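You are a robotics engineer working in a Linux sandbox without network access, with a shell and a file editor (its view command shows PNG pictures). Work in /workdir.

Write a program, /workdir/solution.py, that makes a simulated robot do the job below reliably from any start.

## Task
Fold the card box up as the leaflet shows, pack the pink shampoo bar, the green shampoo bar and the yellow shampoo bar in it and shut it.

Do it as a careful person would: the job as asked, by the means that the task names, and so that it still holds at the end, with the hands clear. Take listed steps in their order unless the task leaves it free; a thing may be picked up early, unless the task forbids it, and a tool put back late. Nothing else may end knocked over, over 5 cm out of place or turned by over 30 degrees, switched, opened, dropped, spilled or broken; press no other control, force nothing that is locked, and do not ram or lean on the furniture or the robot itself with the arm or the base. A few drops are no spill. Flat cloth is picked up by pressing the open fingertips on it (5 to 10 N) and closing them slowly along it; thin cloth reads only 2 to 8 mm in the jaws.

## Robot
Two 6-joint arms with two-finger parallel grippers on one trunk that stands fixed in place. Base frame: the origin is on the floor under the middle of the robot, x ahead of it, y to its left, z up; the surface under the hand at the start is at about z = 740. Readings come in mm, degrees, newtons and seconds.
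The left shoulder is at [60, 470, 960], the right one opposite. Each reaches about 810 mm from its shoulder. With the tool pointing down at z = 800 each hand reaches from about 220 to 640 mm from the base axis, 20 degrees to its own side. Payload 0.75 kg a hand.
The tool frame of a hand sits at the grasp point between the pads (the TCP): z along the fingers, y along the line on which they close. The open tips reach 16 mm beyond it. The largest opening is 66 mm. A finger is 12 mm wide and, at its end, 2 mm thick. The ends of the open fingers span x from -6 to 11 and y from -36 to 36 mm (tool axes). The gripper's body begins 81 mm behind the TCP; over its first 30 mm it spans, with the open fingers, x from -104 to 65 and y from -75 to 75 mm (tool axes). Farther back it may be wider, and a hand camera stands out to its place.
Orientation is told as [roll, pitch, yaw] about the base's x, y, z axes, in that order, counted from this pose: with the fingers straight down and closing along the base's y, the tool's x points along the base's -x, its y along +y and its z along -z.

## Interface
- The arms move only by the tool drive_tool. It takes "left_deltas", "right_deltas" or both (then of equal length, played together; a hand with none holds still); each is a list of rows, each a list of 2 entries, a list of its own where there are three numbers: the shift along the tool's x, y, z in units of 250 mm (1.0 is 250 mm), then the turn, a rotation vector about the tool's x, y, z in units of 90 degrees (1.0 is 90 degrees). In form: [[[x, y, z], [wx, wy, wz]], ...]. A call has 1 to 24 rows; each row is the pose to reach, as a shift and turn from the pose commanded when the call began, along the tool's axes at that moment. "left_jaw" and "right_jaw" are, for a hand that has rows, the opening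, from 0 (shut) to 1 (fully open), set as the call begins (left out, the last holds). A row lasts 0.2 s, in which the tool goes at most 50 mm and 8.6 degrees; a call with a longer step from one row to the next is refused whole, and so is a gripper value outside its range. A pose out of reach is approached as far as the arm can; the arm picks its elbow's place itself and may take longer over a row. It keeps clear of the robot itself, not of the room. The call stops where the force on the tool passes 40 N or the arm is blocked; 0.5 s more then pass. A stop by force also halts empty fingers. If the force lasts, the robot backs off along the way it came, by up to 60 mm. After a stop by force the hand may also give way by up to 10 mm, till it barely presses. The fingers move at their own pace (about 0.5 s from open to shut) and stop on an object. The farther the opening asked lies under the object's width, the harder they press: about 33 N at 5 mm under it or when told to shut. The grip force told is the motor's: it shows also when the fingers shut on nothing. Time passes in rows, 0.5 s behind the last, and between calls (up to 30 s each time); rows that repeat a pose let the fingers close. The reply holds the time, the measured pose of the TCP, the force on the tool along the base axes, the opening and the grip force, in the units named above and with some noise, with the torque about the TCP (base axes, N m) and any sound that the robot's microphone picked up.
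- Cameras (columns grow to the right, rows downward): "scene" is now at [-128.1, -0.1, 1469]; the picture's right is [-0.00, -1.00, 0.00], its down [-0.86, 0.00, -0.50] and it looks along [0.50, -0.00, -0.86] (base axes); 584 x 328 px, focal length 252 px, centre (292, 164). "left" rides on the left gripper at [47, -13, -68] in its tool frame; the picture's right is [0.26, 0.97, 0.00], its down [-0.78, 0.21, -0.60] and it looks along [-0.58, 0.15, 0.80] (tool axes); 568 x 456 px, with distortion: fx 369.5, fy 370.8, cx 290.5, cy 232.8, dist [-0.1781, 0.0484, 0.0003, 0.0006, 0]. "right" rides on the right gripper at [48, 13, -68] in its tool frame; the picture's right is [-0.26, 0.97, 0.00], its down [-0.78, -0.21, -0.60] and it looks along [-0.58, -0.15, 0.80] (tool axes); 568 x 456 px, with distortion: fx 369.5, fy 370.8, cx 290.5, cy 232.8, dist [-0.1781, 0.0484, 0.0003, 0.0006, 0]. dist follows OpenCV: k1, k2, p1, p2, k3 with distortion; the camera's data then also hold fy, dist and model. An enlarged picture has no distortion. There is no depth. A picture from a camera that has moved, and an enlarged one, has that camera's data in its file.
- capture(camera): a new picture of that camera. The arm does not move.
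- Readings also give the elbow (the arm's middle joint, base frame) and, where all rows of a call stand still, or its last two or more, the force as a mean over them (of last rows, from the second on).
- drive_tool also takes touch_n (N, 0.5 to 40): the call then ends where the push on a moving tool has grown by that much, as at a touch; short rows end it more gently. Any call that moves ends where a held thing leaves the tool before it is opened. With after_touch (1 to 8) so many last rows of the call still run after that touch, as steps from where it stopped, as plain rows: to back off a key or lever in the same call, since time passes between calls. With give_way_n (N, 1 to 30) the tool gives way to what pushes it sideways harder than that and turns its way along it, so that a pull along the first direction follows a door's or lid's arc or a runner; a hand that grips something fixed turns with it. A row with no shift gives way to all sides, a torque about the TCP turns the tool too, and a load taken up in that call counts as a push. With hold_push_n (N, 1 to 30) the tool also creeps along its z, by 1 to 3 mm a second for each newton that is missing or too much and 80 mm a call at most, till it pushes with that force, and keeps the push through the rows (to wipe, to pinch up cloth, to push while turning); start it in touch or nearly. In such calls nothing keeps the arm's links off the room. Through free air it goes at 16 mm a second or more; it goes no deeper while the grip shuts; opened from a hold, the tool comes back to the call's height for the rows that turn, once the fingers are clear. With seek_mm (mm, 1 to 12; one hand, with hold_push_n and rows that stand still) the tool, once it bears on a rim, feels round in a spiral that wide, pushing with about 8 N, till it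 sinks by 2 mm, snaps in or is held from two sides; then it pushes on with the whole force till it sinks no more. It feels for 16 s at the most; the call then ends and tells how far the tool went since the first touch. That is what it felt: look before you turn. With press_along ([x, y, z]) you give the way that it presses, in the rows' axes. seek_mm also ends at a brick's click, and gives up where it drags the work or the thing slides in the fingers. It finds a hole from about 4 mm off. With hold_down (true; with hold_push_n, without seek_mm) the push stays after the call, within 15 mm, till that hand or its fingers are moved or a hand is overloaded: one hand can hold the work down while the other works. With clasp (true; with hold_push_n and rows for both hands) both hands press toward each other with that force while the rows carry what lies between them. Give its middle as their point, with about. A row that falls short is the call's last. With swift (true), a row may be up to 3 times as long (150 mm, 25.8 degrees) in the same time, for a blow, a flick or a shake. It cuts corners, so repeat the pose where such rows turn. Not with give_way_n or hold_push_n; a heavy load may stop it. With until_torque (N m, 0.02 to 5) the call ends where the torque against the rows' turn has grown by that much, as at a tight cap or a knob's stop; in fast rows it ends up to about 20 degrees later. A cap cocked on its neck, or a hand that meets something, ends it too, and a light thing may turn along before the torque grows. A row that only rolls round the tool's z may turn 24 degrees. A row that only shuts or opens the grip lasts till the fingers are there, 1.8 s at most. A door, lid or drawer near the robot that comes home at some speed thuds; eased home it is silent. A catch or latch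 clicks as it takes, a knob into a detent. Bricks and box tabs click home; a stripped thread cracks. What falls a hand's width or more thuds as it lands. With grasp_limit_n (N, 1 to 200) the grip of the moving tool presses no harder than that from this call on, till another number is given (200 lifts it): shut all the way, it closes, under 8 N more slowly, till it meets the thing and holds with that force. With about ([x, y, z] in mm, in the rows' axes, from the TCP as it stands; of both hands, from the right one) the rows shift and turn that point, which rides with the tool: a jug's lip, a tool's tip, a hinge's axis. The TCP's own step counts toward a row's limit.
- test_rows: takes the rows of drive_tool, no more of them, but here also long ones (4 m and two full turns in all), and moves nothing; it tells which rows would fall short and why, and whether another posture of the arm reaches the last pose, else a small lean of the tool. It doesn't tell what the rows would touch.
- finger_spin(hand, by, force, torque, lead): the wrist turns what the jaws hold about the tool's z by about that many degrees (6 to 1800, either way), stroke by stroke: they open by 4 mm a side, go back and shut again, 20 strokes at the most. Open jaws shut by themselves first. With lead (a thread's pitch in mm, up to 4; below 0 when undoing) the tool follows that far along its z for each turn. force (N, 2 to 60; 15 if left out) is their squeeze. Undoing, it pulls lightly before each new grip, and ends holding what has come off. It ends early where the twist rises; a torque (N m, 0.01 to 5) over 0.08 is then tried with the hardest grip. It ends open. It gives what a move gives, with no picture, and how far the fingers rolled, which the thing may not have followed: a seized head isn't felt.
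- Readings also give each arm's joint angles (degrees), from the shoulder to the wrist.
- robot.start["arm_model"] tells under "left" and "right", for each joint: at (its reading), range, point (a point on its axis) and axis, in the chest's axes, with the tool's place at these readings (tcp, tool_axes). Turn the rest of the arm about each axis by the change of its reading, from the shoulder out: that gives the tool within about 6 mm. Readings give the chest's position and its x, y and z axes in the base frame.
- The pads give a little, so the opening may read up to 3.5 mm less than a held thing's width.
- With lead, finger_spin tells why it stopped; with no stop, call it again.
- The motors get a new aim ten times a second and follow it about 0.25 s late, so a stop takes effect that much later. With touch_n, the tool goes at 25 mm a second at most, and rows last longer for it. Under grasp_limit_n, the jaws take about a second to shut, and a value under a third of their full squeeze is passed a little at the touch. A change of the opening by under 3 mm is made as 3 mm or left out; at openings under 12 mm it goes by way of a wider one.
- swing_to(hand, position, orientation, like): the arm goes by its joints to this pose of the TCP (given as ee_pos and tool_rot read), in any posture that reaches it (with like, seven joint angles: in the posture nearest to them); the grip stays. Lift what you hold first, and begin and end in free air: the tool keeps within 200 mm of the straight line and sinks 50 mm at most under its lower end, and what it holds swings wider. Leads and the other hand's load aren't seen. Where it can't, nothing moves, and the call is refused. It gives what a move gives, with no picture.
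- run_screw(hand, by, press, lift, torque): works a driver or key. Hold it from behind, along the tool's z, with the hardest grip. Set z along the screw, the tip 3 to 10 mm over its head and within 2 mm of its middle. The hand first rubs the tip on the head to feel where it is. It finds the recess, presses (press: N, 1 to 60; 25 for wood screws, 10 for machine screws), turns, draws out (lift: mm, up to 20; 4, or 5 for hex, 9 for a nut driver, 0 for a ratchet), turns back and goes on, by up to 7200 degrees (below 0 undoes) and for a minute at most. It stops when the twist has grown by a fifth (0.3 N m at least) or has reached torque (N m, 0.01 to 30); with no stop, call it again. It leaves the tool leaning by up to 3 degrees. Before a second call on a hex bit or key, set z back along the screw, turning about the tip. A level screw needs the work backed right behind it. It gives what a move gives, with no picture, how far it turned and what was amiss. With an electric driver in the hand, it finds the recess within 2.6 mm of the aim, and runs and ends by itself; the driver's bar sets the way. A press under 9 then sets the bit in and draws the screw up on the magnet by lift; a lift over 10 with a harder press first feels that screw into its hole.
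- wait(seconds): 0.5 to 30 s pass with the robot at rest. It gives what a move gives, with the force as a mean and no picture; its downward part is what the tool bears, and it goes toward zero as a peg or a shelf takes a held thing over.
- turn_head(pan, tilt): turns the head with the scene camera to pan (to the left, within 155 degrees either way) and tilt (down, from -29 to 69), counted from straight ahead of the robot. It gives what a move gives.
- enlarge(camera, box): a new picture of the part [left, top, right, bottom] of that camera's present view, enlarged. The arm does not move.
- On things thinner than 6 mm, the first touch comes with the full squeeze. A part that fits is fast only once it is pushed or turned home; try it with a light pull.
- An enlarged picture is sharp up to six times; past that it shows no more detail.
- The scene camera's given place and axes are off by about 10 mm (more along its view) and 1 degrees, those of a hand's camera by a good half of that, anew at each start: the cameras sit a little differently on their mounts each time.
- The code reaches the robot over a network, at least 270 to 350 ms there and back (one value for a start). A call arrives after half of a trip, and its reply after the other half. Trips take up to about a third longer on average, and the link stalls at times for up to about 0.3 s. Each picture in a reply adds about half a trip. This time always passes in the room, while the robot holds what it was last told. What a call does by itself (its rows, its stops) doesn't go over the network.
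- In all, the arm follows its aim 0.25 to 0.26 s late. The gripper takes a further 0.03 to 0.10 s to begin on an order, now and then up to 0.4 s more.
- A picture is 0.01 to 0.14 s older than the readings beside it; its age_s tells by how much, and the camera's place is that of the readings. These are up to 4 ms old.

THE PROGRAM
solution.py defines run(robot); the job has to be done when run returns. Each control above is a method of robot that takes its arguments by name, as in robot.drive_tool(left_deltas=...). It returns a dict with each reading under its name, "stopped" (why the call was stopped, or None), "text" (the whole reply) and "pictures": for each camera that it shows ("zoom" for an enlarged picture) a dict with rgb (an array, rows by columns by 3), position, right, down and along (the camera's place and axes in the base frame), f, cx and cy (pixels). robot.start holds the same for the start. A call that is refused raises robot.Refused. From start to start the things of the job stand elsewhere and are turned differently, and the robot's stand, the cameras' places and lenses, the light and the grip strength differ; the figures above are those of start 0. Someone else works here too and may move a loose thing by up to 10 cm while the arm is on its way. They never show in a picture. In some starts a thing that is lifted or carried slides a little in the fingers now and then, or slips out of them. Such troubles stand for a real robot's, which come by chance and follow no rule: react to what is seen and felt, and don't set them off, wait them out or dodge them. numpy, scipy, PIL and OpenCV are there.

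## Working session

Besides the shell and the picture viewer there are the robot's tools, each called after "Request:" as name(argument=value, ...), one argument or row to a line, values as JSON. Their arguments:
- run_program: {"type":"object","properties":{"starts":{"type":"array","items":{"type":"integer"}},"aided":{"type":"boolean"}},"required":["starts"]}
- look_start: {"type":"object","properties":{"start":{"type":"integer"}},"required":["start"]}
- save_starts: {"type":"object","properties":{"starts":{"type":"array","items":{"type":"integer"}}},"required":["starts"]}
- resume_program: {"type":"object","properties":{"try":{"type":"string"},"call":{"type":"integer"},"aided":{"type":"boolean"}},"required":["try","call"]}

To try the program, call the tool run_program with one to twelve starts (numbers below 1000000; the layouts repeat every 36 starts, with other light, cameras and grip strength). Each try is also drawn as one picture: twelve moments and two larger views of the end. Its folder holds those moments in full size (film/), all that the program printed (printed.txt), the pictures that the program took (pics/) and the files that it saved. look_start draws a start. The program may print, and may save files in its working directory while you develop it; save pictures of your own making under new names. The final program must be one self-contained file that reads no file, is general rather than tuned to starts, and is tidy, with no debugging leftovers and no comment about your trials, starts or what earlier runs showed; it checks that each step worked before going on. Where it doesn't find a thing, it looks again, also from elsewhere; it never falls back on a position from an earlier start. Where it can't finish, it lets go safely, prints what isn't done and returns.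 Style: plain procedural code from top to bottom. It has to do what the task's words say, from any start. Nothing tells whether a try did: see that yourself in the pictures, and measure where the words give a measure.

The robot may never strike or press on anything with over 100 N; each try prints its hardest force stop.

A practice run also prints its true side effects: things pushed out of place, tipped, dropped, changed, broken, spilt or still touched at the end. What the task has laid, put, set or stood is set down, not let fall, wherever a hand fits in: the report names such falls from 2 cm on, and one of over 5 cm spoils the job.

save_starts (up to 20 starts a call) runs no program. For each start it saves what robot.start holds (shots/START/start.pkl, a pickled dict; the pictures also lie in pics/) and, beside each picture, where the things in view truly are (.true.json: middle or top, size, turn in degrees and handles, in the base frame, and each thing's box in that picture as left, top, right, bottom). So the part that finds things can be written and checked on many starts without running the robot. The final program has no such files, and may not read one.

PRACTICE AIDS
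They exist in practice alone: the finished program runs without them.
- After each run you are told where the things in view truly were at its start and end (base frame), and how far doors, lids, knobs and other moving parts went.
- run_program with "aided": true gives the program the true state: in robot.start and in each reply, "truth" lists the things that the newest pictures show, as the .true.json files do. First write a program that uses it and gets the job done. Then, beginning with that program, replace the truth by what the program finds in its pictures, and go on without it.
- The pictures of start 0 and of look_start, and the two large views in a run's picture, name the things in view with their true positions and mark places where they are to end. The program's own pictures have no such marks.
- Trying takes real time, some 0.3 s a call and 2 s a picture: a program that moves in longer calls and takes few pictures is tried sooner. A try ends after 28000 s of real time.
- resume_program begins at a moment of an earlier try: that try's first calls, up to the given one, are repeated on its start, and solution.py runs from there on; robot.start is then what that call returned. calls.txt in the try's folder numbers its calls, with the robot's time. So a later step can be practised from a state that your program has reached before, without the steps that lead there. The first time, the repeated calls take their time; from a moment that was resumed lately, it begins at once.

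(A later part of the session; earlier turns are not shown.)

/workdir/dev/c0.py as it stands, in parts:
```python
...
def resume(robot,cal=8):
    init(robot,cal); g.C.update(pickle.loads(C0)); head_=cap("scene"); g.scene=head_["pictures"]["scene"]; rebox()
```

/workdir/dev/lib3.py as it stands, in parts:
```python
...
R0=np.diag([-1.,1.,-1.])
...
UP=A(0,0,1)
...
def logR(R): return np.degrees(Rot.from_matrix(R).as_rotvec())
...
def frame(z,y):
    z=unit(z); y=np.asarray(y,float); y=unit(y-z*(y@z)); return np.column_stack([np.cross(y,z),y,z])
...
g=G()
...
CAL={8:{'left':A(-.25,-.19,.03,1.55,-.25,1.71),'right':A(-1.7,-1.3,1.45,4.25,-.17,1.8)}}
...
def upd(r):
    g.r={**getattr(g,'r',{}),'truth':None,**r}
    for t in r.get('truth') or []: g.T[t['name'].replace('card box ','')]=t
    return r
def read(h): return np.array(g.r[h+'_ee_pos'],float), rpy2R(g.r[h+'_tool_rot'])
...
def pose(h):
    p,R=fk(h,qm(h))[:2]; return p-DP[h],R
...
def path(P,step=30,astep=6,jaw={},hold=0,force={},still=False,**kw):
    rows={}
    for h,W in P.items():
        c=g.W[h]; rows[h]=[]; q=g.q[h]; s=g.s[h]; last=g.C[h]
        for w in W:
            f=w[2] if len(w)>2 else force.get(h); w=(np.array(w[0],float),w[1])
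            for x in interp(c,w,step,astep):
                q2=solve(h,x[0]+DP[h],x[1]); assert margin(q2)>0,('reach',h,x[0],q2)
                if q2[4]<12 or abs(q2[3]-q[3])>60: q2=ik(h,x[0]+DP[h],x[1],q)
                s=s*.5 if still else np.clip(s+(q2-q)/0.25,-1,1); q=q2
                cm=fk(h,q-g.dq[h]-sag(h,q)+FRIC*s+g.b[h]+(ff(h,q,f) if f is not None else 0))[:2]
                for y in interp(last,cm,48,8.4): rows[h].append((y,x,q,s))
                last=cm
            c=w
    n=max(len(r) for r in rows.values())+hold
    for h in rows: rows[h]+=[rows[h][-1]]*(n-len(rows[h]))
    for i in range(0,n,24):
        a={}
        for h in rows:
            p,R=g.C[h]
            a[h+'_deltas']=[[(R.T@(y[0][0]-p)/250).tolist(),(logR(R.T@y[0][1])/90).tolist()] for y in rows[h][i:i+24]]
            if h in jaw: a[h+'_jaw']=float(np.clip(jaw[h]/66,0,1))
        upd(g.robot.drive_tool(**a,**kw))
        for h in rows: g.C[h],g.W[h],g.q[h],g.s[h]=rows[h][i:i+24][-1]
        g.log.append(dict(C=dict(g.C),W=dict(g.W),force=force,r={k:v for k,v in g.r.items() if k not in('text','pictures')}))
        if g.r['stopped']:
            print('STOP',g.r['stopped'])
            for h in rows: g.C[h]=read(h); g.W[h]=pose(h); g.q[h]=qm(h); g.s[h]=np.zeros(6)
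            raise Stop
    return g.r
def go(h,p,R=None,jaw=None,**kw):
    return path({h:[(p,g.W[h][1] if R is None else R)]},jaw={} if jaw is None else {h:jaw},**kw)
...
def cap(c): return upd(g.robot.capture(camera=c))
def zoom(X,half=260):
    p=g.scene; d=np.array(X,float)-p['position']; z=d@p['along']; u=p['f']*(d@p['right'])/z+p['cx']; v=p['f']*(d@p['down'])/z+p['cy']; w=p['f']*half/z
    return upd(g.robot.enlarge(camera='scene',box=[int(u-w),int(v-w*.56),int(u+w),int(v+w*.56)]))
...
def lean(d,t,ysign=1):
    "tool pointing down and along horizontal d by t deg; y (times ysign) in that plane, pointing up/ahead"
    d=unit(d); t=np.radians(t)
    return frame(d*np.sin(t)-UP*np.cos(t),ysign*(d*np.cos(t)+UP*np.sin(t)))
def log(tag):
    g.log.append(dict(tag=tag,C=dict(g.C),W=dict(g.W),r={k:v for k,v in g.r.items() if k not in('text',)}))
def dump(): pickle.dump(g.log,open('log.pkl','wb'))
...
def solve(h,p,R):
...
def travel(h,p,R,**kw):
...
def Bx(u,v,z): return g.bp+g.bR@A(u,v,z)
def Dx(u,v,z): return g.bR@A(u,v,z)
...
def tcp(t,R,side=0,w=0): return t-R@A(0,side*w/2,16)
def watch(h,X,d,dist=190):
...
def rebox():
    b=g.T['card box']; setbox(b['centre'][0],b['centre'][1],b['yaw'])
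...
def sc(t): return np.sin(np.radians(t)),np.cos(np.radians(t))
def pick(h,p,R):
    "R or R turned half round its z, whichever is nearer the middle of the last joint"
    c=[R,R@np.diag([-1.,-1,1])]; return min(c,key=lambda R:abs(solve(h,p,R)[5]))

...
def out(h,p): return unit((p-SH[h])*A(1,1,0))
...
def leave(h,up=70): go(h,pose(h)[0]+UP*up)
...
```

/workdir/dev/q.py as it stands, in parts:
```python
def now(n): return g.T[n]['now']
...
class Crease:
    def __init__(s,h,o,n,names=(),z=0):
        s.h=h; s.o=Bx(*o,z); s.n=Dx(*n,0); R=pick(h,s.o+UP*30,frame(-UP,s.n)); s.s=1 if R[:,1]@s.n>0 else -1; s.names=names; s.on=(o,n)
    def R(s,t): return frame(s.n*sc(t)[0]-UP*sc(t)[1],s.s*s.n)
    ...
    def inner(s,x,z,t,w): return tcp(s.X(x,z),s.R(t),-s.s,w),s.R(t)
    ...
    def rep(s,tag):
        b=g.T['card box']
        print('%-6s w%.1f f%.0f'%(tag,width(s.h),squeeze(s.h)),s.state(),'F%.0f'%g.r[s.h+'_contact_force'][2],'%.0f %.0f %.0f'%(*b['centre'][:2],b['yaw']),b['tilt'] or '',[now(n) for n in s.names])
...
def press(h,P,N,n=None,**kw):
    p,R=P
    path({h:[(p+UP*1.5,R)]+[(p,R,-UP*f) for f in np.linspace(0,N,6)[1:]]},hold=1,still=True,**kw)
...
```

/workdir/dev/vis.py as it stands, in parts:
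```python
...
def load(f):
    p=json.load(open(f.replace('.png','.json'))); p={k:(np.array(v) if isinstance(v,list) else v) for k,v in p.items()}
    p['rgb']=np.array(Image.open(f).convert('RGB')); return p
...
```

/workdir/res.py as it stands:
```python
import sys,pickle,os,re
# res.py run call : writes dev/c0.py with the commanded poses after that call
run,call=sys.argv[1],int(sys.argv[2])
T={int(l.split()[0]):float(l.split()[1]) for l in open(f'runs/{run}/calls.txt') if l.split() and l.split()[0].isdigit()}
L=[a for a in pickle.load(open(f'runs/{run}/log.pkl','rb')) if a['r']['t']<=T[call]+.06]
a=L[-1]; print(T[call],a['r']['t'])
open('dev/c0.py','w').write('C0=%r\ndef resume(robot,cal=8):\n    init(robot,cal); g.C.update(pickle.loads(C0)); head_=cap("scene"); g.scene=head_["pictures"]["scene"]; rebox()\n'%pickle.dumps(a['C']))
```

Request:
run_program(
  starts=[8],
  aided=true,
)

```text
start 8: the program ran to its end; ended at 148 s after 78 calls; force stops 0; side effects: none; picture: runs/040_start8/film.png
truly, at the start (base frame, mm): card box middle [400.0, 9.0, 741.0], turned 172.0 degrees; shampoo bar middle [300.0, 353.0, 759.0], turned -102.0 degrees; card box inside top [400.0, 7.0, 743.0], turned 172.0 degrees; shampoo bar middle [386.0, 325.0, 759.0], turned -116.0 degrees; shampoo bar middle [471.0, 297.0, 759.0], turned -105.0 degrees; card box right side middle [282.0, 26.0, 741.0], turned to 0.0 degrees (shut 90.0, open 0.0); card box right back ear middle [269.0, -66.0, 741.0], turned to 0.0 degrees (shut 90.0, open 0.0); card box right front ear middle [297.0, 122.0, 741.0], turned to -0.0 degrees (shut 90.0, open 0.0); drying board middle [386.0, 325.0, 744.0], turned -108.0 degrees; card box back wall middle [387.0, -84.0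, 741.0], turned to -0.0 degrees (shut 90.0, open 0.0); card box front wall middle [414.0, 102.0, 741.0], turned to -0.0 degrees (shut 90.0, open 0.0); card box right lid wing middle [265.0, -159.0, 741.0], turned to 0.0 degrees (shut 90.0, open 0.0); card box wall top middle [418.0, 128.0, 741.0], turned to -0.0 degrees (shut 90.0, open 0.0); card box inner wall middle [422.0, 153.0, 741.0], turned to 0.0 degrees (shut 90.0, open 0.0); card box lid middle [374.0, -172.0, 741.0], turned to 0.0 degrees (shut 90.0, open 0.0); card box left side middle [518.0, -8.0, 741.0], turned to 0.0 degrees (shut 90.0, open 0.0)
truly, at the end (base frame, mm): card box middle [387.0, -186.0, 741.0], turned 169.0 degrees; shampoo bar middle [300.0, 353.0, 759.0], turned -102.0 degrees; card box inside top [387.0, -188.0, 743.0], turned 169.0 degrees; shampoo bar middle [386.0, 325.0, 759.0], turned -116.0 degrees; shampoo bar middle [471.0, 297.0, 759.0], turned -105.0 degrees; card box right side middle [289.0, -167.0, 764.0], turned to 80.4 degrees (shut 90.0, open 0.0); card box right front ear middle [307.0, -72.0, 764.0], turned to -0.7 degrees (shut 90.0, open 0.0); card box right back ear middle [271.0, -259.0, 764.0], turned to -0.9 degrees (shut 90.0, open 0.0); card box front wall middle [405.0, -94.0, 742.0], turned to 0.2 degrees (shut 90.0, open 0.0); card box back wall middle [369.0, -279.0, 742.0], turned to 0.1 degrees (shut 90.0, open 0.0); card box wall top middle [410.0, -68.0, 742.0], turned to 0.0 degrees (shut 90.0, open 0.0); card box inner wall middle [415.0, -43.0, 742.0], turned to -0.0 degrees (shut 90.0, open 0.0); card box right lid wing middle [245.0, -348.0, 742.0], turned to 0.0 degrees (shut 90.0, open 0.0); card box left side middle [486.0, -205.0,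 764.0], turned to 79.1 degrees (shut 90.0, open 0.0); card box lid middle [352.0, -366.0, 742.0], turned to -0.1 degrees (shut 90.0, open 0.0); card box left front ear middle [505.0, -111.0, 764.0], turned to -1.0 degrees (shut 90.0, open 0.0)
truly, parts that move: card box right side turns from 90 (shut) to 0 (open) degrees: 0 at the start, 0 to 143.4 on the way, 80.4 at the end; card box right back ear turns from 90 (shut) to 0 (open) degrees: 0 at the start, -14.7 to 0.3 on the way, -0.9 at the end; card box right front ear turns from 90 (shut) to 0 (open) degrees: -0 at the start, -14.6 to 0.4 on the way, -0.7 at the end; card box back wall turns from 90 (shut) to 0 (open) degrees: -0 at the start, -0 to 0.2 on the way, 0.1 at the end; card box front wall turns from 90 (shut) to 0 (open) degrees: -0 at the start, -0 to 0.3 on the way, 0.2 at the end; card box right lid wing turns from 90 (shut) to 0 (open) degrees: 0 at the start, 0 to 0.1 on the way, 0 at the end; card box wall top turns from 90 (shut) to 0 (open) degrees: -0 at the start, -0 to -0 on the way, 0 at the end; card box inner wall turns from 90 (shut) to 0 (open) degrees: 0 at the start, 0 to 0 on the way, -0 at the end
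3, 0.2]
top    w49.9 f6 [-19.1   4.2  18.   37.6  42. ] F26 391 -187 168  [73.5, 0.2]
   d 19.5 th 13 exp 71 w1 50.8
open   w64.5 f0 [-20.2   4.2  27.5  47.7  42.3] F9 389 -187 168  [35.3, 0.2]
land   w65.8 f0 [-24.5   3.4  41.3   4.3   0.8] F22 389 -187 168  [35.3, 0.2]
close2 w58.9 f5 [-24.3   3.6  34.6   3.9   0.3] F25 389 -187 168  [35.4, 0.2]
top    w29.5 f0 [-22.9   4.   -0.8  23.5  41.5] F25 389 -187 168  [113.2, 0.2]
   d 21.6 th 31 exp 96 w1 38.2
w23    w19.9 f0 [-22.    4.1  -7.2  17.4  41.9] F23 389 -187 168  [125.8, 0.2]
w17    w14.8 f4 [-21.3   4.2 -10.3  14.1  42. ] F22 389 -187 168  [135.2, -1.6]
w11    w12.2 f8 [-20.2   5.2 -11.2  13.3  42. ] F21 389 -187 168  [139.0, -5.2]
w7     w6.9 f8 [-16.6   8.3 -11.5  12.9  42.4] F22 389 -187 168  [141.0, -9.0]
open   w64.8 f0 [-21.8   4.3  26.4  47.7  42. ] F9 387 -186 168  [79.5, -1.1]
free   w66.0 f0 [-13.7  70.4  52.3  70.7   0.2] F1 385 -187 168  [79.5, -1.1]
inner  w65.8 f0 [-16.5   3.1  49.2   5.4   2. ] F19 385 -187 168  [0.4, 0.4]
outer  w65.8 f0 [-15.8   5.3  49.8   0.3  -4.4] F14 385 -187 168  [0.4, 0.4]
both   w65.8 f0 [-16.2   2.9  49.6   0.7  -2. ] F28 385 -187 168  [0.4, 0.4]
close0 w62.1 f8 [-16.2   2.7  45.9   0.5  -2. ] F24 385 -187 168  [0.4, 0.4]
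top    w57.9 f8 [-17.2   3.6  34.4  30.   27.1] F29 385 -187 168  [41.3, 0.4]
   d 17.0 th 0 exp 40 w1 57.2
open   w64.5 f0 [-17.8   3.5  39.3  33.4  27.6] F14 386 -186 168  [16.5, 0.4]
land   w65.8 f0 [-18.7   2.9  47.1   3.8   0.8] F18 386 -186 168  [16.4, 0.4]
close1 w62.8 f9 [-18.5   3.1  44.3   3.8   0.6] F18 385 -186 168  [16.4, 0.4]
top    w49.8 f7 [-20.    4.7  16.9  38.1  42.2] F26 385 -186 168  [77.7, 0.4]
   d 19.3 th 13 exp 71 w1 50.7
open   w64.0 f0 [-20.5   4.4  27.   47.3  42.2] F12 386 -186 169  [38.1, 0.4]
land   w65.5 f0 [-24.    3.   41.5   3.9   0.8] F19 385 -187 169  [38.1, 0.4]
close2 w50.1 f8 [-23.9   3.   26.2   3.5   0.5] F16 385 -187 169  [55.2, 0.4]
top    w29.5 f0 [-13.    4.5   9.1  24.   41.3] F23 384 -187 169  [115.7, 0.4]
   d 12.8 th 31 exp 85 w1 38.1
w23    w19.9 f0 [-11.8   4.5   3.   17.8  42. ] F21 384 -187 169  [128.6, 0.2]
w17    w15.8 f4 [-11.1   4.9   0.5  15.5  42.4] F20 384 -187 169  [136.4, -3.5]
w11    w11.8 f9 [-9.3  6.4 -0.6 14.4 42.5] F22 384 -187 169  [140.7, -8.0]
w7     w9.2 f11 [-8.1  7.5 -1.4 13.7 42.7] F26 385 -187 169  [143.4, -13.7]
open   w64.2 f0 [-13.3   4.8  34.3  47.9  42.1] F12 387 -186 169  [80.4, -0.6]
free   w65.8 f0 [-5.9 70.4 59.9 70.1 -0.2] F-4 387 -186 169  [80.4, -0.7]
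```

```bash
cd /workdir; head -22 runs/040_start8/printed.txt | cut -c1-200; tail -3 runs/040_start8/calls.txt; ls runs/040_start8/pics
```

```text
dragged w0.0 f26 [-14.2 231.1   3. ] [-14.2 231.1   3. ] F [4. 8. 4.] [392.0, -185.0, 741.0] 168.0 0 []
inner  w65.8 f0 [-15.9   3.6  49.9   5.7   1.8] F22 392 -187 168  [0.3, 0.2]
outer  w65.2 f0 [-14.6   6.1  50.4   1.   -4.5] F24 392 -187 168  [0.3, 0.2]
both   w65.8 f0 [-15.5   3.6  50.3   1.3  -2. ] F16 392 -187 168  [0.3, 0.2]
close0 w58.9 f8 [-15.5   3.6  43.3   1.4  -2.1] F18 392 -187 168  [0.3, 0.2]
top    w55.5 f6 [-15.    4.   34.5  29.   26.8] F18 392 -187 168  [38.9, 0.2]
   d 13.8 th 0 exp 38 w1 54.6
open   w65.2 f0 [-16.1   4.1  42.1  33.5  26.9] F10 391 -187 168  [14.3, 0.2]
land   w65.5 f0 [-18.1   3.6  47.4   4.7   0.9] F21 391 -187 168  [14.3, 0.2]
close1 w63.0 f9 [-18.3   3.5  44.7   4.2   0.7] F21 391 -187 168  [14.3, 0.2]
top    w49.9 f6 [-19.1   4.2  18.   37.6  42. ] F26 391 -187 168  [73.5, 0.2]
   d 19.5 th 13 exp 71 w1 50.8
open   w64.5 f0 [-20.2   4.2  27.5  47.7  42.3] F9 389 -187 168  [35.3, 0.2]
land   w65.8 f0 [-24.5   3.4  41.3   4.3   0.8] F22 389 -187 168  [35.3, 0.2]
close2 w58.9 f5 [-24.3   3.6  34.6   3.9   0.3] F25 389 -187 168  [35.4, 0.2]
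top    w29.5 f0 [-22.9   4.   -0.8  23.5  41.5] F25 389 -187 168  [113.2, 0.2]
   d 21.6 th 31 exp 96 w1 38.2
w23    w19.9 f0 [-22.    4.1  -7.2  17.4  41.9] F23 389 -187 168  [125.8, 0.2]
w17    w14.8 f4 [-21.3   4.2 -10.3  14.1  42. ] F22 389 -187 168  [135.2, -1.6]
w11    w12.2 f8 [-20.2   5.2 -11.2  13.3  42. ] F21 389 -187 168  [139.0, -5.2]
w7     w6.9 f8 [-16.6   8.3 -11.5  12.9  42.4] F22 389 -187 168  [141.0, -9.0]
open   w64.8 f0 [-21.8   4.3  26.4  47.7  42. ] F9 387 -186 168  [79.5, -1.1]
76 145.0 s drive_tool
77 147.7 s drive_tool
78 148.0 s capture
000_left.json
000_left.png
000_right.json
000_right.png
000_scene.json
000_scene.png
006_scene.json
006_scene.png
101_left.json
101_left.png
```

```bash
cd /workdir && python3 res.py 040_start8 78 && cat > dev/r.py <<'E'
def allang(tag):
    b=g.T['card box']; f=lambda *n:' '.join('%.0f'%now(x) for x in n)
    print('%-8s'%tag,'%.0f %.0f %.0f t%s'%(*b['centre'][:2],b['yaw'],b['tilt']),'| sides',f('left side','right side'),'| f.ears',f('left front ear','right front ear'),'| b.ears',f('left back ear','right back ear'),'| front',f('front wall','wall top','inner wall'),'| lid',f('back wall','lid','lid flap','left lid wing','right lid wing'))
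def holder(h,p,N=14,t=30):
    for t in range(t,0,-2):
        R=lean(out(h,p),t); q=solve(h,tcp(p,R),R)
        if q is not None and q[4]>15 and abs(q[3])<80: break
    R=pick(h,tcp(p,R),R)
    travel(h,tcp(p+UP*75,R),R,jaw={h:0},grasp_limit_n=200); go(h,tcp(p+UP*8,R)); press(h,(tcp(p,R),R),N)
def ear(h,sg,e,rho=26,w1=15):
    nm=('left' if sg<0 else 'right')+(' front ear' if e<0 else ' back ear')
    c=Crease(h,(sg*96.5,e*68.2),(sg,0),[nm,nm.split()[0]+' side']); b=Dx(0,e,0)
    def P(a,bb,z,w):
        p,R=c.inner(-a,z,0,w); return p+b*bb,R
    def arc(x): s,co=sc(x); return P(-7.5+rho*s-11*co,rho*co+11*s,28+4*s,42)
    travel(h,*P(-29,rho,80,42),jaw={h:42}); go(h,*P(-29,rho,28,42)); c.rep('down')
    path({h:[arc(x) for x in np.arange(0,136,15)]},hold=1); c.rep('swept')
    go(h,*P(17,-16,30,28),jaw=28,hold=1); c.rep('w28')
    go(h,*P(7.5,-18,30,w1),jaw=w1,hold=2); c.rep('w15')
    go(h,*P(22,-14,32,42),jaw=42)
    path({h:[P(24,-6,38,42),P(24,0,80,42)]}); c.rep('free')
E
cat > dev/e16.py <<'E'
def run(robot):
    resume(robot)
    try:
        for sg in (-1,1):
            rebox(); holder('left',Bx(-sg*60,-100,3)); allang('held')
            for e in (1,-1): rebox(); ear('right',sg,e); allang('ear')
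            leave('left',80)
        watch('left',Bx(0,-60,20),Dx(-1,0,.45),330); cap('left')
    finally: dump()
E
cat dev/lib3.py dev/q.py dev/r.py dev/c0.py dev/e16.py > solution.py
```

```text
148.0 147.7
```

Request:
resume_program(
  try="040_start8",
  call=78,
  aided=true,
)

```text
start 8: the program crashed; ended at 156 s after 4 calls; force stops 0; side effects: none; picture: runs/041_start8/film.png
truly, at the start (base frame, mm): card box middle [400.0, 9.0, 741.0], turned 172.0 degrees; shampoo bar middle [300.0, 353.0, 759.0], turned -102.0 degrees; card box inside top [400.0, 7.0, 743.0], turned 172.0 degrees; shampoo bar middle [386.0, 325.0, 759.0], turned -116.0 degrees; shampoo bar middle [471.0, 297.0, 759.0], turned -105.0 degrees; card box right side middle [282.0, 26.0, 741.0], turned to 0.0 degrees (shut 90.0, open 0.0); card box right back ear middle [269.0, -66.0, 741.0], turned to 0.0 degrees (shut 90.0, open 0.0); card box right front ear middle [297.0, 122.0, 741.0], turned to -0.0 degrees (shut 90.0, open 0.0); drying board middle [386.0, 325.0, 744.0], turned -108.0 degrees; card box back wall middle [387.0, -84.0, 741.0], turned to -0.0 degrees (shut 90.0, open 0.0); card box front wall middle [414.0, 102.0, 741.0], turned to -0.0 degrees (shut 90.0, open 0.0); card box right lid wing middle [265.0, -159.0, 741.0], turned to 0.0 degrees (shut 90.0, open 0.0); card box wall top middle [418.0, 128.0, 741.0], turned to -0.0 degrees (shut 90.0, open 0.0); card box inner wall middle [422.0, 153.0, 741.0], turned to 0.0 degrees (shut 90.0, open 0.0); card box lid middle [374.0, -172.0, 741.0], turned to 0.0 degrees (shut 90.0, open 0.0); card box left side middle [518.0, -8.0, 741.0], turned to 0.0 degrees (shut 90.0, open 0.0)
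truly, at the end (base frame, mm): card box middle [387.0, -186.0, 741.0], turned 169.0 degrees; shampoo bar middle [300.0, 353.0, 759.0], turned -102.0 degrees; card box inside top [387.0, -188.0, 743.0], turned 169.0 degrees; shampoo bar middle [386.0, 325.0, 759.0], turned -116.0 degrees; shampoo bar middle [471.0, 297.0, 759.0], turned -105.0 degrees; card box right side middle [289.0, -167.0, 764.0], turned to 80.4 degrees (shut 90.0, open 0.0); card box right front ear middle [307.0, -72.0, 764.0], turned to -0.7 degrees (shut 90.0, open 0.0); card box wall top middle [410.0, -68.0, 742.0], turned to 0.0 degrees (shut 90.0, open 0.0); card box front wall middle [405.0, -94.0, 742.0], turned to 0.2 degrees (shut 90.0, open 0.0); card box inner wall middle [415.0, -43.0, 742.0], turned to -0.0 degrees (shut 90.0, open 0.0); card box right back ear middle [271.0, -259.0, 764.0], turned to -0.9 degrees (shut 90.0, open 0.0); card box back wall middle [369.0, -279.0, 742.0], turned to 0.1 degrees (shut 90.0, open 0.0); card box left front ear middle [505.0, -111.0, 764.0], turned to -1.0 degrees (shut 90.0, open 0.0); card box left side middle [486.0, -205.0, 764.0], turned to 79.1 degrees (shut 90.0, open 0.0); card box right lid wing middle [245.0, -348.0, 742.0], turned to 0.0 degrees (shut 90.0, open 0.0); card box lid middle [352.0, -366.0, 742.0], turned to -0.1 degrees (shut 90.0, open 0.0)
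truly, parts that move: card box right side turns from 90 (shut) to 0 (open) degrees: 0 at the start, 0 to 143.4 on the way, 80.4 at the end; card box right back ear turns from 90 (shut) to 0 (open) degrees: 0 at the start, -14.7 to 0.3 on the way, -0.9 at the end; card box right front ear turns from 90 (shut) to 0 (open) degrees: -0 at the start, -14.6 to 0.4 on the way, -0.7 at the end; card box back wall turns from 90 (shut) to 0 (open) degrees: -0 at the start, -0 to 0.2 on the way, 0.1 at the end; card box front wall turns from 90 (shut) to 0 (open) degrees: -0 at the start, -0 to 0.3 on the way, 0.2 at the end; card box right lid wing turns from 90 (shut) to 0 (open) degrees: 0 at the start, 0 to 0.1 on the way, 0 at the end; card box wall top turns from 90 (shut) to 0 (open) degrees: -0 at the start, -0 to -0 on the way, 0 at the end; card box inner wall turns from 90 (shut) to 0 (open) degrees: 0 at the start, 0 to 0 on the way, -0 at the end
Traceback (most recent call last):
  File "solution.py", line 308, in run
    rebox(); holder('left',Bx(-sg*60,-100,3)); allang('held')
                                               ~~~~~~^^^^^^^^
  File "solution.py", line 282, in allang
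    print('%-8s'%tag,'%.0f %.0f %.0f t%s'%(*b['centre'][:2],b['yaw'],b['tilt']),'| sides',f('left side','right side'),'| f.ears',f('left front ear','right front ear'),'| b.ears',f('left back ear','right back ear'),'| front',f('front wall','wall top','inner wall'),'| lid',f('back wall','lid','lid flap','left lid wing','right lid wing'))
                                                                                                                                                                                  ~^^^^^^^^^^^^^^^^^^^^^^^^^^^^^^^^^^
  File "solution.py", line 281, in <lambda>
    b=g.T['card box']; f=lambda *n:' '.join('%.0f'%now(x) for x in n)
                                   ~~~~~~~~^^^^^^^^^^^^^^^^^^^^^^^^^^
  File "solution.py", line 281, in <genexpr>
    b=g.T['card box']; f=lambda *n:' '.join('%.0f'%now(x) for x in n)
                                                   ~~~^^^
  File "solution.py", line 209, in now
    def now(n): return g.T[n]['now']
                       ~~~^^^
KeyError: 'left back ear'
```

```bash
cd /workdir && python3 - <<'E'
s=open('dev/q.py').read()
s=s.replace("def now(n): return g.T[n]['now']","def now(n): return next((t['now'] for t in g.r.get('truth') or [] if t['name']=='card box '+n),np.nan)")
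open('dev/q.py','w').write(s)
E
cat dev/lib3.py dev/q.py dev/r.py dev/c0.py dev/e16.py > solution.py
```

```text
(no output)
```

Request:
resume_program(
  try="040_start8",
  call=78,
  aided=true,
)

```text
start 8: the program crashed; ended at 214 s after 38 calls; force stops 0; side effects: none; picture: runs/042_start8/film.png
truly, at the start (base frame, mm): card box middle [400.0, 9.0, 741.0], turned 172.0 degrees; shampoo bar middle [300.0, 353.0, 759.0], turned -102.0 degrees; card box inside top [400.0, 7.0, 743.0], turned 172.0 degrees; shampoo bar middle [386.0, 325.0, 759.0], turned -116.0 degrees; shampoo bar middle [471.0, 297.0, 759.0], turned -105.0 degrees; card box right side middle [282.0, 26.0, 741.0], turned to 0.0 degrees (shut 90.0, open 0.0); card box right back ear middle [269.0, -66.0, 741.0], turned to 0.0 degrees (shut 90.0, open 0.0); card box right front ear middle [297.0, 122.0, 741.0], turned to -0.0 degrees (shut 90.0, open 0.0); drying board middle [386.0, 325.0, 744.0], turned -108.0 degrees; card box back wall middle [387.0, -84.0, 741.0], turned to -0.0 degrees (shut 90.0, open 0.0); card box front wall middle [414.0, 102.0, 741.0], turned to -0.0 degrees (shut 90.0, open 0.0); card box right lid wing middle [265.0, -159.0, 741.0], turned to 0.0 degrees (shut 90.0, open 0.0); card box wall top middle [418.0, 128.0, 741.0], turned to -0.0 degrees (shut 90.0, open 0.0); card box inner wall middle [422.0, 153.0, 741.0], turned to 0.0 degrees (shut 90.0, open 0.0); card box lid middle [374.0, -172.0, 741.0], turned to 0.0 degrees (shut 90.0, open 0.0); card box left side middle [518.0, -8.0, 741.0], turned to 0.0 degrees (shut 90.0, open 0.0)
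truly, at the end (base frame, mm): card box middle [314.0, -186.0, 742.0], turned 173.0 degrees; shampoo bar middle [300.0, 353.0, 759.0], turned -102.0 degrees; card box inside top [314.0, -188.0, 743.0], turned 173.0 degrees; shampoo bar middle [386.0, 325.0, 759.0], turned -116.0 degrees; shampoo bar middle [471.0, 297.0, 759.0], turned -105.0 degrees; card box left front ear middle [424.0, -102.0, 764.0], turned to 1.4 degrees (shut 90.0, open 0.0); card box left side middle [414.0, -198.0, 764.0], turned to 79.6 degrees (shut 90.0, open 0.0); card box wall top middle [328.0, -67.0, 742.0], turned to 0.0 degrees (shut 90.0, open 0.0); card box inner wall middle [331.0, -42.0, 742.0], turned to -0.0 degrees (shut 90.0, open 0.0); card box front wall middle [325.0, -93.0, 742.0], turned to 0.1 degrees (shut 90.0, open 0.0); box leaflet middle [729.0, 24.0, 873.0], turned -105.0 degrees; card box left back ear middle [402.0, -291.0, 764.0], turned to 1.4 degrees (shut 90.0, open 0.0); card box back wall middle [303.0, -280.0, 742.0], turned to -0.0 degrees (shut 90.0, open 0.0); card box right front ear middle [225.0, -78.0, 764.0], turned to -0.7 degrees (shut 90.0, open 0.0); card box left lid wing middle [400.0, -384.0, 742.0], turned to 0.1 degrees (shut 90.0, open 0.0); card box right side middle [214.0, -174.0, 764.0], turned to 79.9 degrees (shut 90.0, open 0.0)
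truly, parts that move: card box right side turns from 90 (shut) to 0 (open) degrees: 0 at the start, 0 to 80.4 on the way, 79.9 at the end; card box right back ear turns from 90 (shut) to 0 (open) degrees: 0 at the start, -0.9 to 0 on the way, -0.9 at the end; card box right front ear turns from 90 (shut) to 0 (open) degrees: -0 at the start, -0.7 to -0 on the way, -0.7 at the end; card box back wall turns from 90 (shut) to 0 (open) degrees: -0 at the start, -0 to 0.1 on the way, -0 at the end; card box front wall turns from 90 (shut) to 0 (open) degrees: -0 at the start, -0 to 0.2 on the way, 0.1 at the end; card box right lid wing turns from 90 (shut) to 0 (open) degrees: 0 at the start, 0 to 0 on the way, 0 at the end; card box wall top turns from 90 (shut) to 0 (open) degrees: -0 at the start, -0 to -0 on the way, 0 at the end; card box inner wall turns from 90 (shut) to 0 (open) degrees: 0 at the start, 0 to 0 on the way, -0 at the end
9.    0.1] F1 357 -165 170  [1.5, 78.4]
w15    w14.5 f0 [-6.7 29.3  7.8 29.3 -0.1] F2 357 -165 170  [1.5, 78.4]
free   w41.5 f0 [-23.3  79.8  18.2  79.6  -0.2] F-5 352 -165 170  [1.4, 79.6]
ear      352 -165 170 t0 | sides 80 80 | f.ears -1 -1 | b.ears 1 nan | front 0 0 -0 | lid 0 -0 nan 0 nan
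down   w41.5 f0 [29.2 28.6 70.7 28.8  0.2] F2 352 -165 170  [-1.0, 79.6]
swept  w41.5 f0 [-18.7  31.   22.8  31.1   0.1] F-2 316 -186 173  [1.4, 79.0]
w28    w30.0 f0 [-17.8  29.6  12.2  29.6   0. ] F-4 315 -186 173  [1.4, 78.8]
w15    w15.0 f0 [-8.3 29.6  6.7 29.5 -0.3] F-3 315 -186 173  [1.4, 78.8]
free   w42.0 f0 [-23.6  78.9  18.4  78.9  -0. ] F-4 314 -186 173  [1.4, 79.6]
ear      314 -186 173 t0 | sides 80 80 | f.ears 1 -1 | b.ears 1 -1 | front 0 0 -0 | lid -0 nan nan 0 nan
held     314 -186 173 t0 | sides 80 80 | f.ears 1 -1 | b.ears 1 nan | front 0 0 -0 | lid -0 nan nan 0 nan
down   w42.0 f0 [-250.4   42.5 -208.5   42.5   -0.1] F2 314 -186 173  [nan, 79.9]
swept  w42.0 f0 [-306.7   43.3 -264.8   43.2   -0.1] F1 314 -186 173  [-0.9, 79.9]
w28    w30.0 f0 [-304.3   42.3 -274.3   42.3   -0.1] F2 314 -186 173  [-0.9, 79.9]
w15    w15.0 f0 [-293.6   35.2 -278.7   35.2    0. ] F-1 314 -186 173  [-0.9, 79.9]
free   w42.0 f0 [-304.4   84.4 -262.4   84.4   -0. ] F-5 314 -186 173  [-0.9, 79.9]
ear      314 -186 173 t0 | sides 80 80 | f.ears 1 -1 | b.ears 1 -1 | front 0 0 -0 | lid -0 nan nan nan nan
down   w42.0 f0 [-307.9   42.9 -266.    42.3   -0.8] F1 314 -186 173  [-0.7, 79.9]
swept  w42.0 f0 [-316.3   46.9 -274.3   46.1   -1.1] F1 314 -186 173  [-0.7, 79.9]
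w28    w27.4 f0 [-314.5   39.4 -287.1   39.1   -0.7] F-2 314 -186 173  [-0.7, 79.9]
w15    w15.4 f0 [-302.4   31.8 -287.    31.8   -0. ] F-4 314 -186 173  [-0.7, 79.9]
free   w42.4 f0 [-322.8   46.4 -280.5   45.6   -1.2] F1 314 -186 173  [-0.7, 79.9]
ear      314 -186 173 t0 | sides 80 80 | f.ears 1 -1 | b.ears 1 -1 | front 0 0 -0 | lid -0 nan nan nan nan
Traceback (most recent call last):
  File "solution.py", line 311, in run
    watch('left',Bx(0,-60,20),Dx(-1,0,.45),330); cap('left')
    ~~~~~^^^^^^^^^^^^^^^^^^^^^^^^^^^^^^^^^^^^^^
  File "solution.py", line 180, in watch
    travel(h,best[1]+A(0,0,60),best[2]); go(h,best[1])
             ~~~~^^^
TypeError: 'NoneType' object is not subscriptable
```

```bash
cd /workdir && head -5 runs/042_start8/printed.txt; python3 - <<'E'
import pickle,numpy as np
exec(open('dev/lib3.py').read())
L=pickle.load(open('runs/042_start8/log.pkl','rb'))
g.dq=CAL[8]
for i,a in enumerate(L[:22]):
    r=a['r']; g.r=r
    for h in a['W']:
        if i and np.allclose(a['W'][h][0],L[i-1]['W'][h][0]): continue
        p,R=pose(h)
        print(i,r['t'],h,'W',a['W'][h][0].round(),'e',(p-a['W'][h][0]).round(0),logR(R@a['W'][h][1].T).round(),'F',np.round(r[h+'_contact_force']),[k for k in r if 'short' in k or 'note' in k or 'reach' in k])
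print(r.keys())
E
```

```text
held     387 -186 169 t0 | sides 79 80 | f.ears -1 -1 | b.ears nan -1 | front 0 0 -0 | lid 0 -0 nan nan 0
down   w43.6 f0 [29.2 27.4 72.8 27.3 -0.1] F2 387 -186 169  [-1.2, 79.1]
swept  w43.6 f0 [-16.9  30.6  26.7  30.4  -0.2] F2 357 -165 170  [1.5, 78.9]
w28    w27.6 f0 [-15.1  28.9  12.5  29.    0.1] F1 357 -165 170  [1.5, 78.4]
w15    w14.5 f0 [-6.7 29.3  7.8 29.3 -0.1] F2 357 -165 170  [1.5, 78.4]
0 153.7 left W [343. -69. 832.] e [ 5.  4. -0.] [0. 0. 0.] F [ 6. -8. -2.] []
0 153.7 right W [ 276. -163.  826.] e [-1. -1.  0.] [-0.  0.  0.] F [ 3.  3. -2.] []
1 154.8 left W [343. -69. 765.] e [ 5.  1. 61.] [-0. -0.  0.] F [ 2. -0.  3.] ['left hand out of reach, approached as far as the arm can']
2 156.1 left W [343. -69. 757.] e [ 3.  1. 65.] [-0. -0.  0.] F [1. 2. 2.] ['left hand out of reach, approached as far as the arm can']
3 159.6 right W [ 513. -306.  836.] e [ 2. -2. -1.] [ 0.  0. -0.] F [-9. -4.  2.] ['left hand out of reach, approached as far as the arm can']
4 160.8 right W [ 513. -306.  784.] e [ 1. -2. -1.] [ 0.  0. -0.] F [0. 2. 2.] ['left hand out of reach, approached as far as the arm can']
5 163.8 right W [ 473. -261.  787.] e [ 2. -3. -0.] [ 0.  0. -0.] F [-8. -4.  2.] ['left hand out of reach, approached as far as the arm can']
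6 165.1 right W [ 469. -255.  786.] e [ 2. -0. -1.] [ 0. -0. -0.] F [4. 2. 1.] ['left hand out of reach, approached as far as the arm can']
7 166.5 right W [ 472. -254.  786.] e [ 0. -1. -1.] [-0.  0. -0.] F [-7. -3.  2.] ['left hand out of reach, approached as far as the arm can']
8 168.1 right W [ 470. -257.  788.] e [-0.  1. -1.] [0. 0. 0.] F [ 8.  6. -3.] ['left hand out of reach, approached as far as the arm can']
9 169.5 right W [ 466. -271.  836.] e [ 1.  1. -0.] [0. 0. 0.] F [-0.  1. -5.] ['left hand out of reach, approached as far as the arm can']
10 171.6 right W [513. -98. 836.] e [-2.  0.  3.] [ 0.  0. -0.] F [-13. -12.   0.] ['left hand out of reach, approached as far as the arm can']
11 172.8 right W [513. -98. 784.] e [0. 1. 1.] [ 0. -0. -0.] F [1. 0. 2.] ['left hand out of reach, approached as far as the arm can']
12 175.9 right W [ 459. -125.  787.] e [-0. -0.  0.] [ 0. -0.  0.] F [ 5.  6. -2.] ['left hand out of reach, approached as far as the arm can']
13 177.1 right W [ 453. -130.  786.] e [ 0. -1. -0.] [ 0. -0.  0.] F [ 9.  9. -4.] ['left hand out of reach, approached as far as the arm can']
14 178.7 right W [ 456. -132.  786.] e [-1. -2. -0.] [-0.  0. -0.] F [-1. -1. -3.] ['left hand out of reach, approached as far as the arm can']
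15 180.3 right W [ 455. -128.  788.] e [ 3. -3.  4.] [ 0. -0. -0.] F [-6. -7.  1.] ['left hand out of reach, approached as far as the arm can']
16 181.7 right W [ 456. -114.  836.] e [ 0. -1. -1.] [ 0.  0. -0.] F [ 1. -0. -4.] ['left hand out of reach, approached as far as the arm can']
17 183.8 left W [342. -69. 897.] e [ 1. -6. 91.] [-4. -2. -0.] F [-1.  0. -4.] ['left hand out of reach, approached as far as the arm can']
18 188.2 left W [374. -84. 846.] e [ -7.  -4. 110.] [-15.  18.  35.] F [-7. 11. -2.] ['left hand out of reach, approached as far as the arm can']
19 189.3 left W [382. -87. 832.] e [-15.  -1. 124.] [-24.  36.  67.] F [-6. 11. -1.] ['left hand out of reach, approached as far as the arm can']
20 190.3 left W [382. -87. 765.] e [-15.  -1. 191.] [-24.  36.  67.] F [-6. 10. -1.] ['left hand out of reach, approached as far as the arm can']
21 191.3 left W [382. -87. 757.] e [-15.  -1. 200.] [-24.  36.  67.] F [-5. 10. -2.] ['left hand out of reach, approached as far as the arm can']
dict_keys(['truth', 'stopped', 't', 'left_ee_pos', 'left_tool_rot', 'left_contact_force', 'left_wrist_torque', 'left_width', 'left_finger_force', 'left_joint angles', 'left_elbow', 'right_ee_pos', 'right_tool_rot', 'right_contact_force', 'right_wrist_torque', 'right_width', 'right_finger_force', 'right_joint angles', 'right_elbow', 'chest position', 'chest axes', 'head pan, tilt', 'taken', 'arm_model', "left joints allow a turn about the tool's z of", 'left hand out of reach, approached as far as the arm can', "right joints allow a turn about the tool's z of", 'left_mean force', 'right_mean force'])
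```

View /workdir/runs/042_start8/film.png

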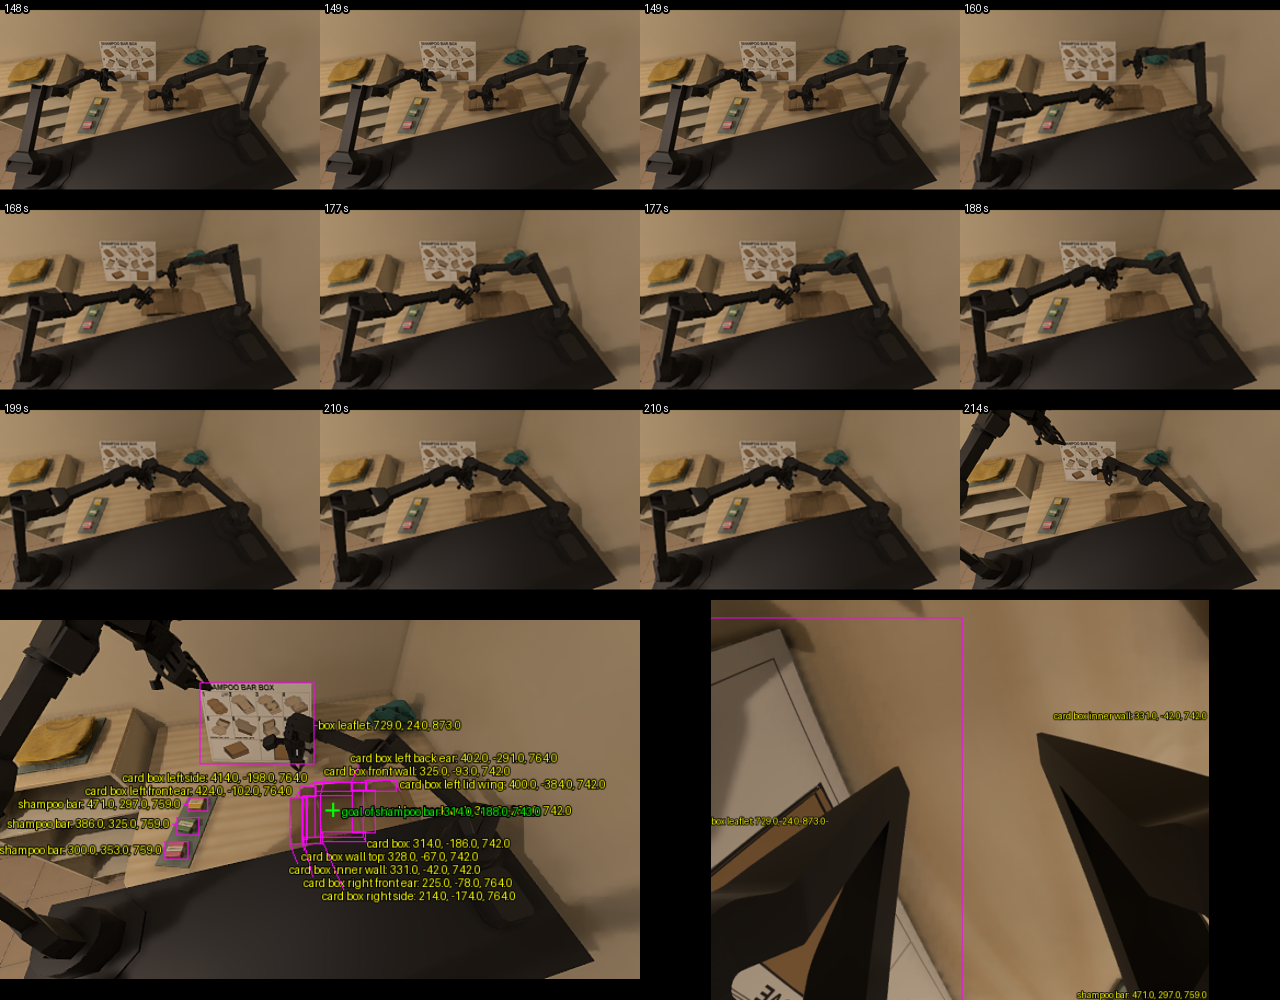

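```bash
cd /workdir
python3 - <<'E'
s=open('dev/lib3.py').read()
s=s.replace("        upd(g.robot.drive_tool(**a,**kw))\n","        r=upd(g.robot.drive_tool(**a,**kw))\n        if any('out of reach' in k for k in r): g.r['stopped']='short '+str([(h,pose(h)[0].round(),rows[h][i:i+24][-1][1][0].round()) for h in rows])\n")
s=s.replace("""def pick(h,p,R):
    "R or R turned half round its z, whichever is nearer the middle of the last joint"
    c=[R,R@np.diag([-1.,-1,1])]; return min(c,key=lambda R:abs(solve(h,p,R)[5]))""","""def pick(h,p,R,x=None):
    "R or R turned half round its z, whichever is nearer the middle of the last joint"
    c=[R,R@np.diag([-1.,-1,1])]; return min(c,key=lambda R:abs(solve(h,p,R)[5]) if x is None else -R[:,0]@x)""")
open('dev/lib3.py','w').write(s)
s=open('dev/q.py').read()
s=s.replace("names=(),z=0):","names=(),z=0,x=None):").replace("frame(-UP,s.n)); s.s=","frame(-UP,s.n),x); s.s=")
open('dev/q.py','w').write(s)
s=open('dev/r.py').read()
s=s.replace("[nm,nm.split()[0]+' side']);","[nm,nm.split()[0]+' side'],x=Dx(0,-1,0));")
open('dev/r.py','w').write(s)
E
cat > dev/e16.py <<'E'
def run(robot):
    resume(robot)
    try:
        for sg in (-1,1):
            rebox(); travel('right',Bx(sg*120,95,110),frame(-UP,Dx(1,0,0)) if frame(-UP,Dx(1,0,0))[:,0]@Dx(0,-1,0)>0 else frame(-UP,Dx(-1,0,0)))
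            holder('left',Bx(-sg*60,-135,3)); allang('held')
            for e in (1,-1): rebox(); ear('right',sg,e); allang('ear')
            leave('left',80)
        travel('left',[330,200,900],R0); cap('scene'); zoom(Bx(0,0,0))
    finally: dump()
E
cat dev/lib3.py dev/q.py dev/r.py dev/c0.py dev/e16.py > solution.py
```

```text
(no output)
```

Request:
resume_program(
  try="040_start8",
  call=78,
  aided=true,
)

```text
start 8: the program crashed; ended at 212 s after 28 calls; force stops 0; side effects: bar box inner is still touched; picture: runs/043_start8/film.png
truly, at the start (base frame, mm): card box middle [400.0, 9.0, 741.0], turned 172.0 degrees; shampoo bar middle [300.0, 353.0, 759.0], turned -102.0 degrees; card box inside top [400.0, 7.0, 743.0], turned 172.0 degrees; shampoo bar middle [386.0, 325.0, 759.0], turned -116.0 degrees; shampoo bar middle [471.0, 297.0, 759.0], turned -105.0 degrees; card box right side middle [282.0, 26.0, 741.0], turned to 0.0 degrees (shut 90.0, open 0.0); card box right back ear middle [269.0, -66.0, 741.0], turned to 0.0 degrees (shut 90.0, open 0.0); card box right front ear middle [297.0, 122.0, 741.0], turned to -0.0 degrees (shut 90.0, open 0.0); drying board middle [386.0, 325.0, 744.0], turned -108.0 degrees; card box back wall middle [387.0, -84.0, 741.0], turned to -0.0 degrees (shut 90.0, open 0.0); card box front wall middle [414.0, 102.0, 741.0], turned to -0.0 degrees (shut 90.0, open 0.0); card box right lid wing middle [265.0, -159.0, 741.0], turned to 0.0 degrees (shut 90.0, open 0.0); card box wall top middle [418.0, 128.0, 741.0], turned to -0.0 degrees (shut 90.0, open 0.0); card box inner wall middle [422.0, 153.0, 741.0], turned to 0.0 degrees (shut 90.0, open 0.0); card box lid middle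 [374.0, -172.0, 741.0], turned to 0.0 degrees (shut 90.0, open 0.0); card box left side middle [518.0, -8.0, 741.0], turned to 0.0 degrees (shut 90.0, open 0.0)
truly, at the end (base frame, mm): card box middle [360.0, -192.0, 742.0], turned 159.0 degrees; shampoo bar middle [300.0, 353.0, 759.0], turned -102.0 degrees; card box inside top [359.0, -193.0, 743.0], turned 159.0 degrees; shampoo bar middle [386.0, 325.0, 759.0], turned -116.0 degrees; card box inner wall middle [411.0, -56.0, 741.0], turned to 0.3 degrees (shut 90.0, open 0.0); card box wall top middle [402.0, -79.0, 741.0], turned to 0.0 degrees (shut 90.0, open 0.0); card box left front ear middle [488.0, -137.0, 764.0], turned to 0.6 degrees (shut 90.0, open 0.0); card box front wall middle [393.0, -104.0, 742.0], turned to -0.3 degrees (shut 90.0, open 0.0); card box right back ear middle [232.0, -244.0, 764.0], turned to -0.9 degrees (shut 90.0, open 0.0); card box right side middle [266.0, -156.0, 764.0], turned to 80.2 degrees (shut 90.0, open 0.0); card box right lid wing middle [192.0, -327.0, 742.0], turned to 0.1 degrees (shut 90.0, open 0.0); card box left side middle [454.0, -227.0, 764.0], turned to 79.5 degrees (shut 90.0, open 0.0); card box right front ear middle [300.0, -66.0, 764.0], turned to -0.7 degrees (shut 90.0, open 0.0); card box back wall middle [326.0, -280.0, 742.0], turned to 0.1 degrees (shut 90.0, open 0.0); card box lid middle [295.0, -363.0, 742.0], turned to 0.0 degrees (shut 90.0, open 0.0); card box left back ear middle [420.0, -315.0, 764.0], turned to 1.3 degrees (shut 90.0, open 0.0)
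truly, parts that move: card box right side turns from 90 (shut) to 0 (open) degrees: 0 at the start, 0 to 80.4 on the way, 80.2 at the end; card box right back ear turns from 90 (shut) to 0 (open) degrees: 0 at the start, -0.9 to 0 on the way, -0.9 at the end; card box right front ear turns from 90 (shut) to 0 (open) degrees: -0 at the start, -0.7 to -0 on the way, -0.7 at the end; card box back wall turns from 90 (shut) to 0 (open) degrees: -0 at the start, -0.2 to 0.2 on the way, 0.1 at the end; card box front wall turns from 90 (shut) to 0 (open) degrees: -0 at the start, -1.2 to 0.2 on the way, -0.3 at the end; card box right lid wing turns from 90 (shut) to 0 (open) degrees: 0 at the start, 0 to 0.1 on the way, 0.1 at the end; card box wall top turns from 90 (shut) to 0 (open) degrees: -0 at the start, -0.6 to 0.1 on the way, 0 at the end; card box inner wall turns from 90 (shut) to 0 (open) degrees: 0 at the start, 0 to 1 on the way, 0.3 at the end
held     388 -187 169 t0 | sides 79 80 | f.ears -1 -1 | b.ears -1 nan | front -0 -0 0 | lid 0 -0 nan 0 nan
down   w43.6 f0 [28.5 26.6 72.1 26.7  0.1] F2 388 -187 169  [-1.2, 79.1]
swept  w43.4 f0 [-13.8  31.3  29.6  31.7   0.5] F3 388 -187 169  [1.4, 116.6]
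w28    w27.8 f0 [-10.1  31.2  17.7  31.4   0.4] F2 388 -187 169  [1.4, 110.9]
w15    w14.5 f0 [-4.4 29.9 10.1 30.   0.1] F3 388 -187 169  [1.4, 104.8]
free   w41.5 f0 [-22.8  80.7  18.7  80.9   0.3] F-4 380 -190 166  [1.3, 79.8]
ear      380 -190 166 t0 | sides 80 80 | f.ears -1 -1 | b.ears 1 nan | front -0 -0 1 | lid -0 0 nan 0 nan
down   w41.5 f0 [30.3 28.9 71.8 28.9  0.1] F3 380 -190 166  [-1.0, 79.6]
swept  w41.2 f0 [-16.1  32.9  25.1  33.1   0.4] F-2 365 -194 161  [4.6, 112.0]
w28    w27.9 f0 [-15.3  32.4  12.6  32.6   0.4] F-2 362 -195 159  [4.5, 107.9]
w15    w14.5 f0 [-8.4 32.4  6.1 32.4  0.2] F-0 362 -195 159  [3.5, 99.5]
free   w41.5 f0 [-23.4  78.5  18.1  78.6   0.1] F-4 361 -195 159  [0.6, 79.8]
ear      361 -195 159 t0 | sides 80 80 | f.ears 1 -1 | b.ears 1 -1 | front -1 0 1 | lid 0 nan nan nan nan
held     360 -192 159 t0 | sides 80 80 | f.ears 1 -1 | b.ears nan -1 | front -0 0 0 | lid 0 0 nan nan 0
STOP short [('right', array([ 199., -233.,  840.]), array([ 189., -227.,  836.]))]
Traceback (most recent call last):
  File "solution.py", line 311, in run
    for e in (1,-1): rebox(); ear('right',sg,e); allang('ear')
                              ~~~^^^^^^^^^^^^^^
  File "solution.py", line 296, in ear
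    travel(h,*P(-29,rho,80,42),jaw={h:42}); go(h,*P(-29,rho,28,42)); c.rep('down')
    ~~~~~~^^^^^^^^^^^^^^^^^^^^^^^^^^^^^^^^
  File "solution.py", line 158, in travel
    return path({h:K[1:]},step=40,astep=7.5,**kw)
  File "solution.py", line 99, in path
    raise Stop
<run_path>.Stop
```

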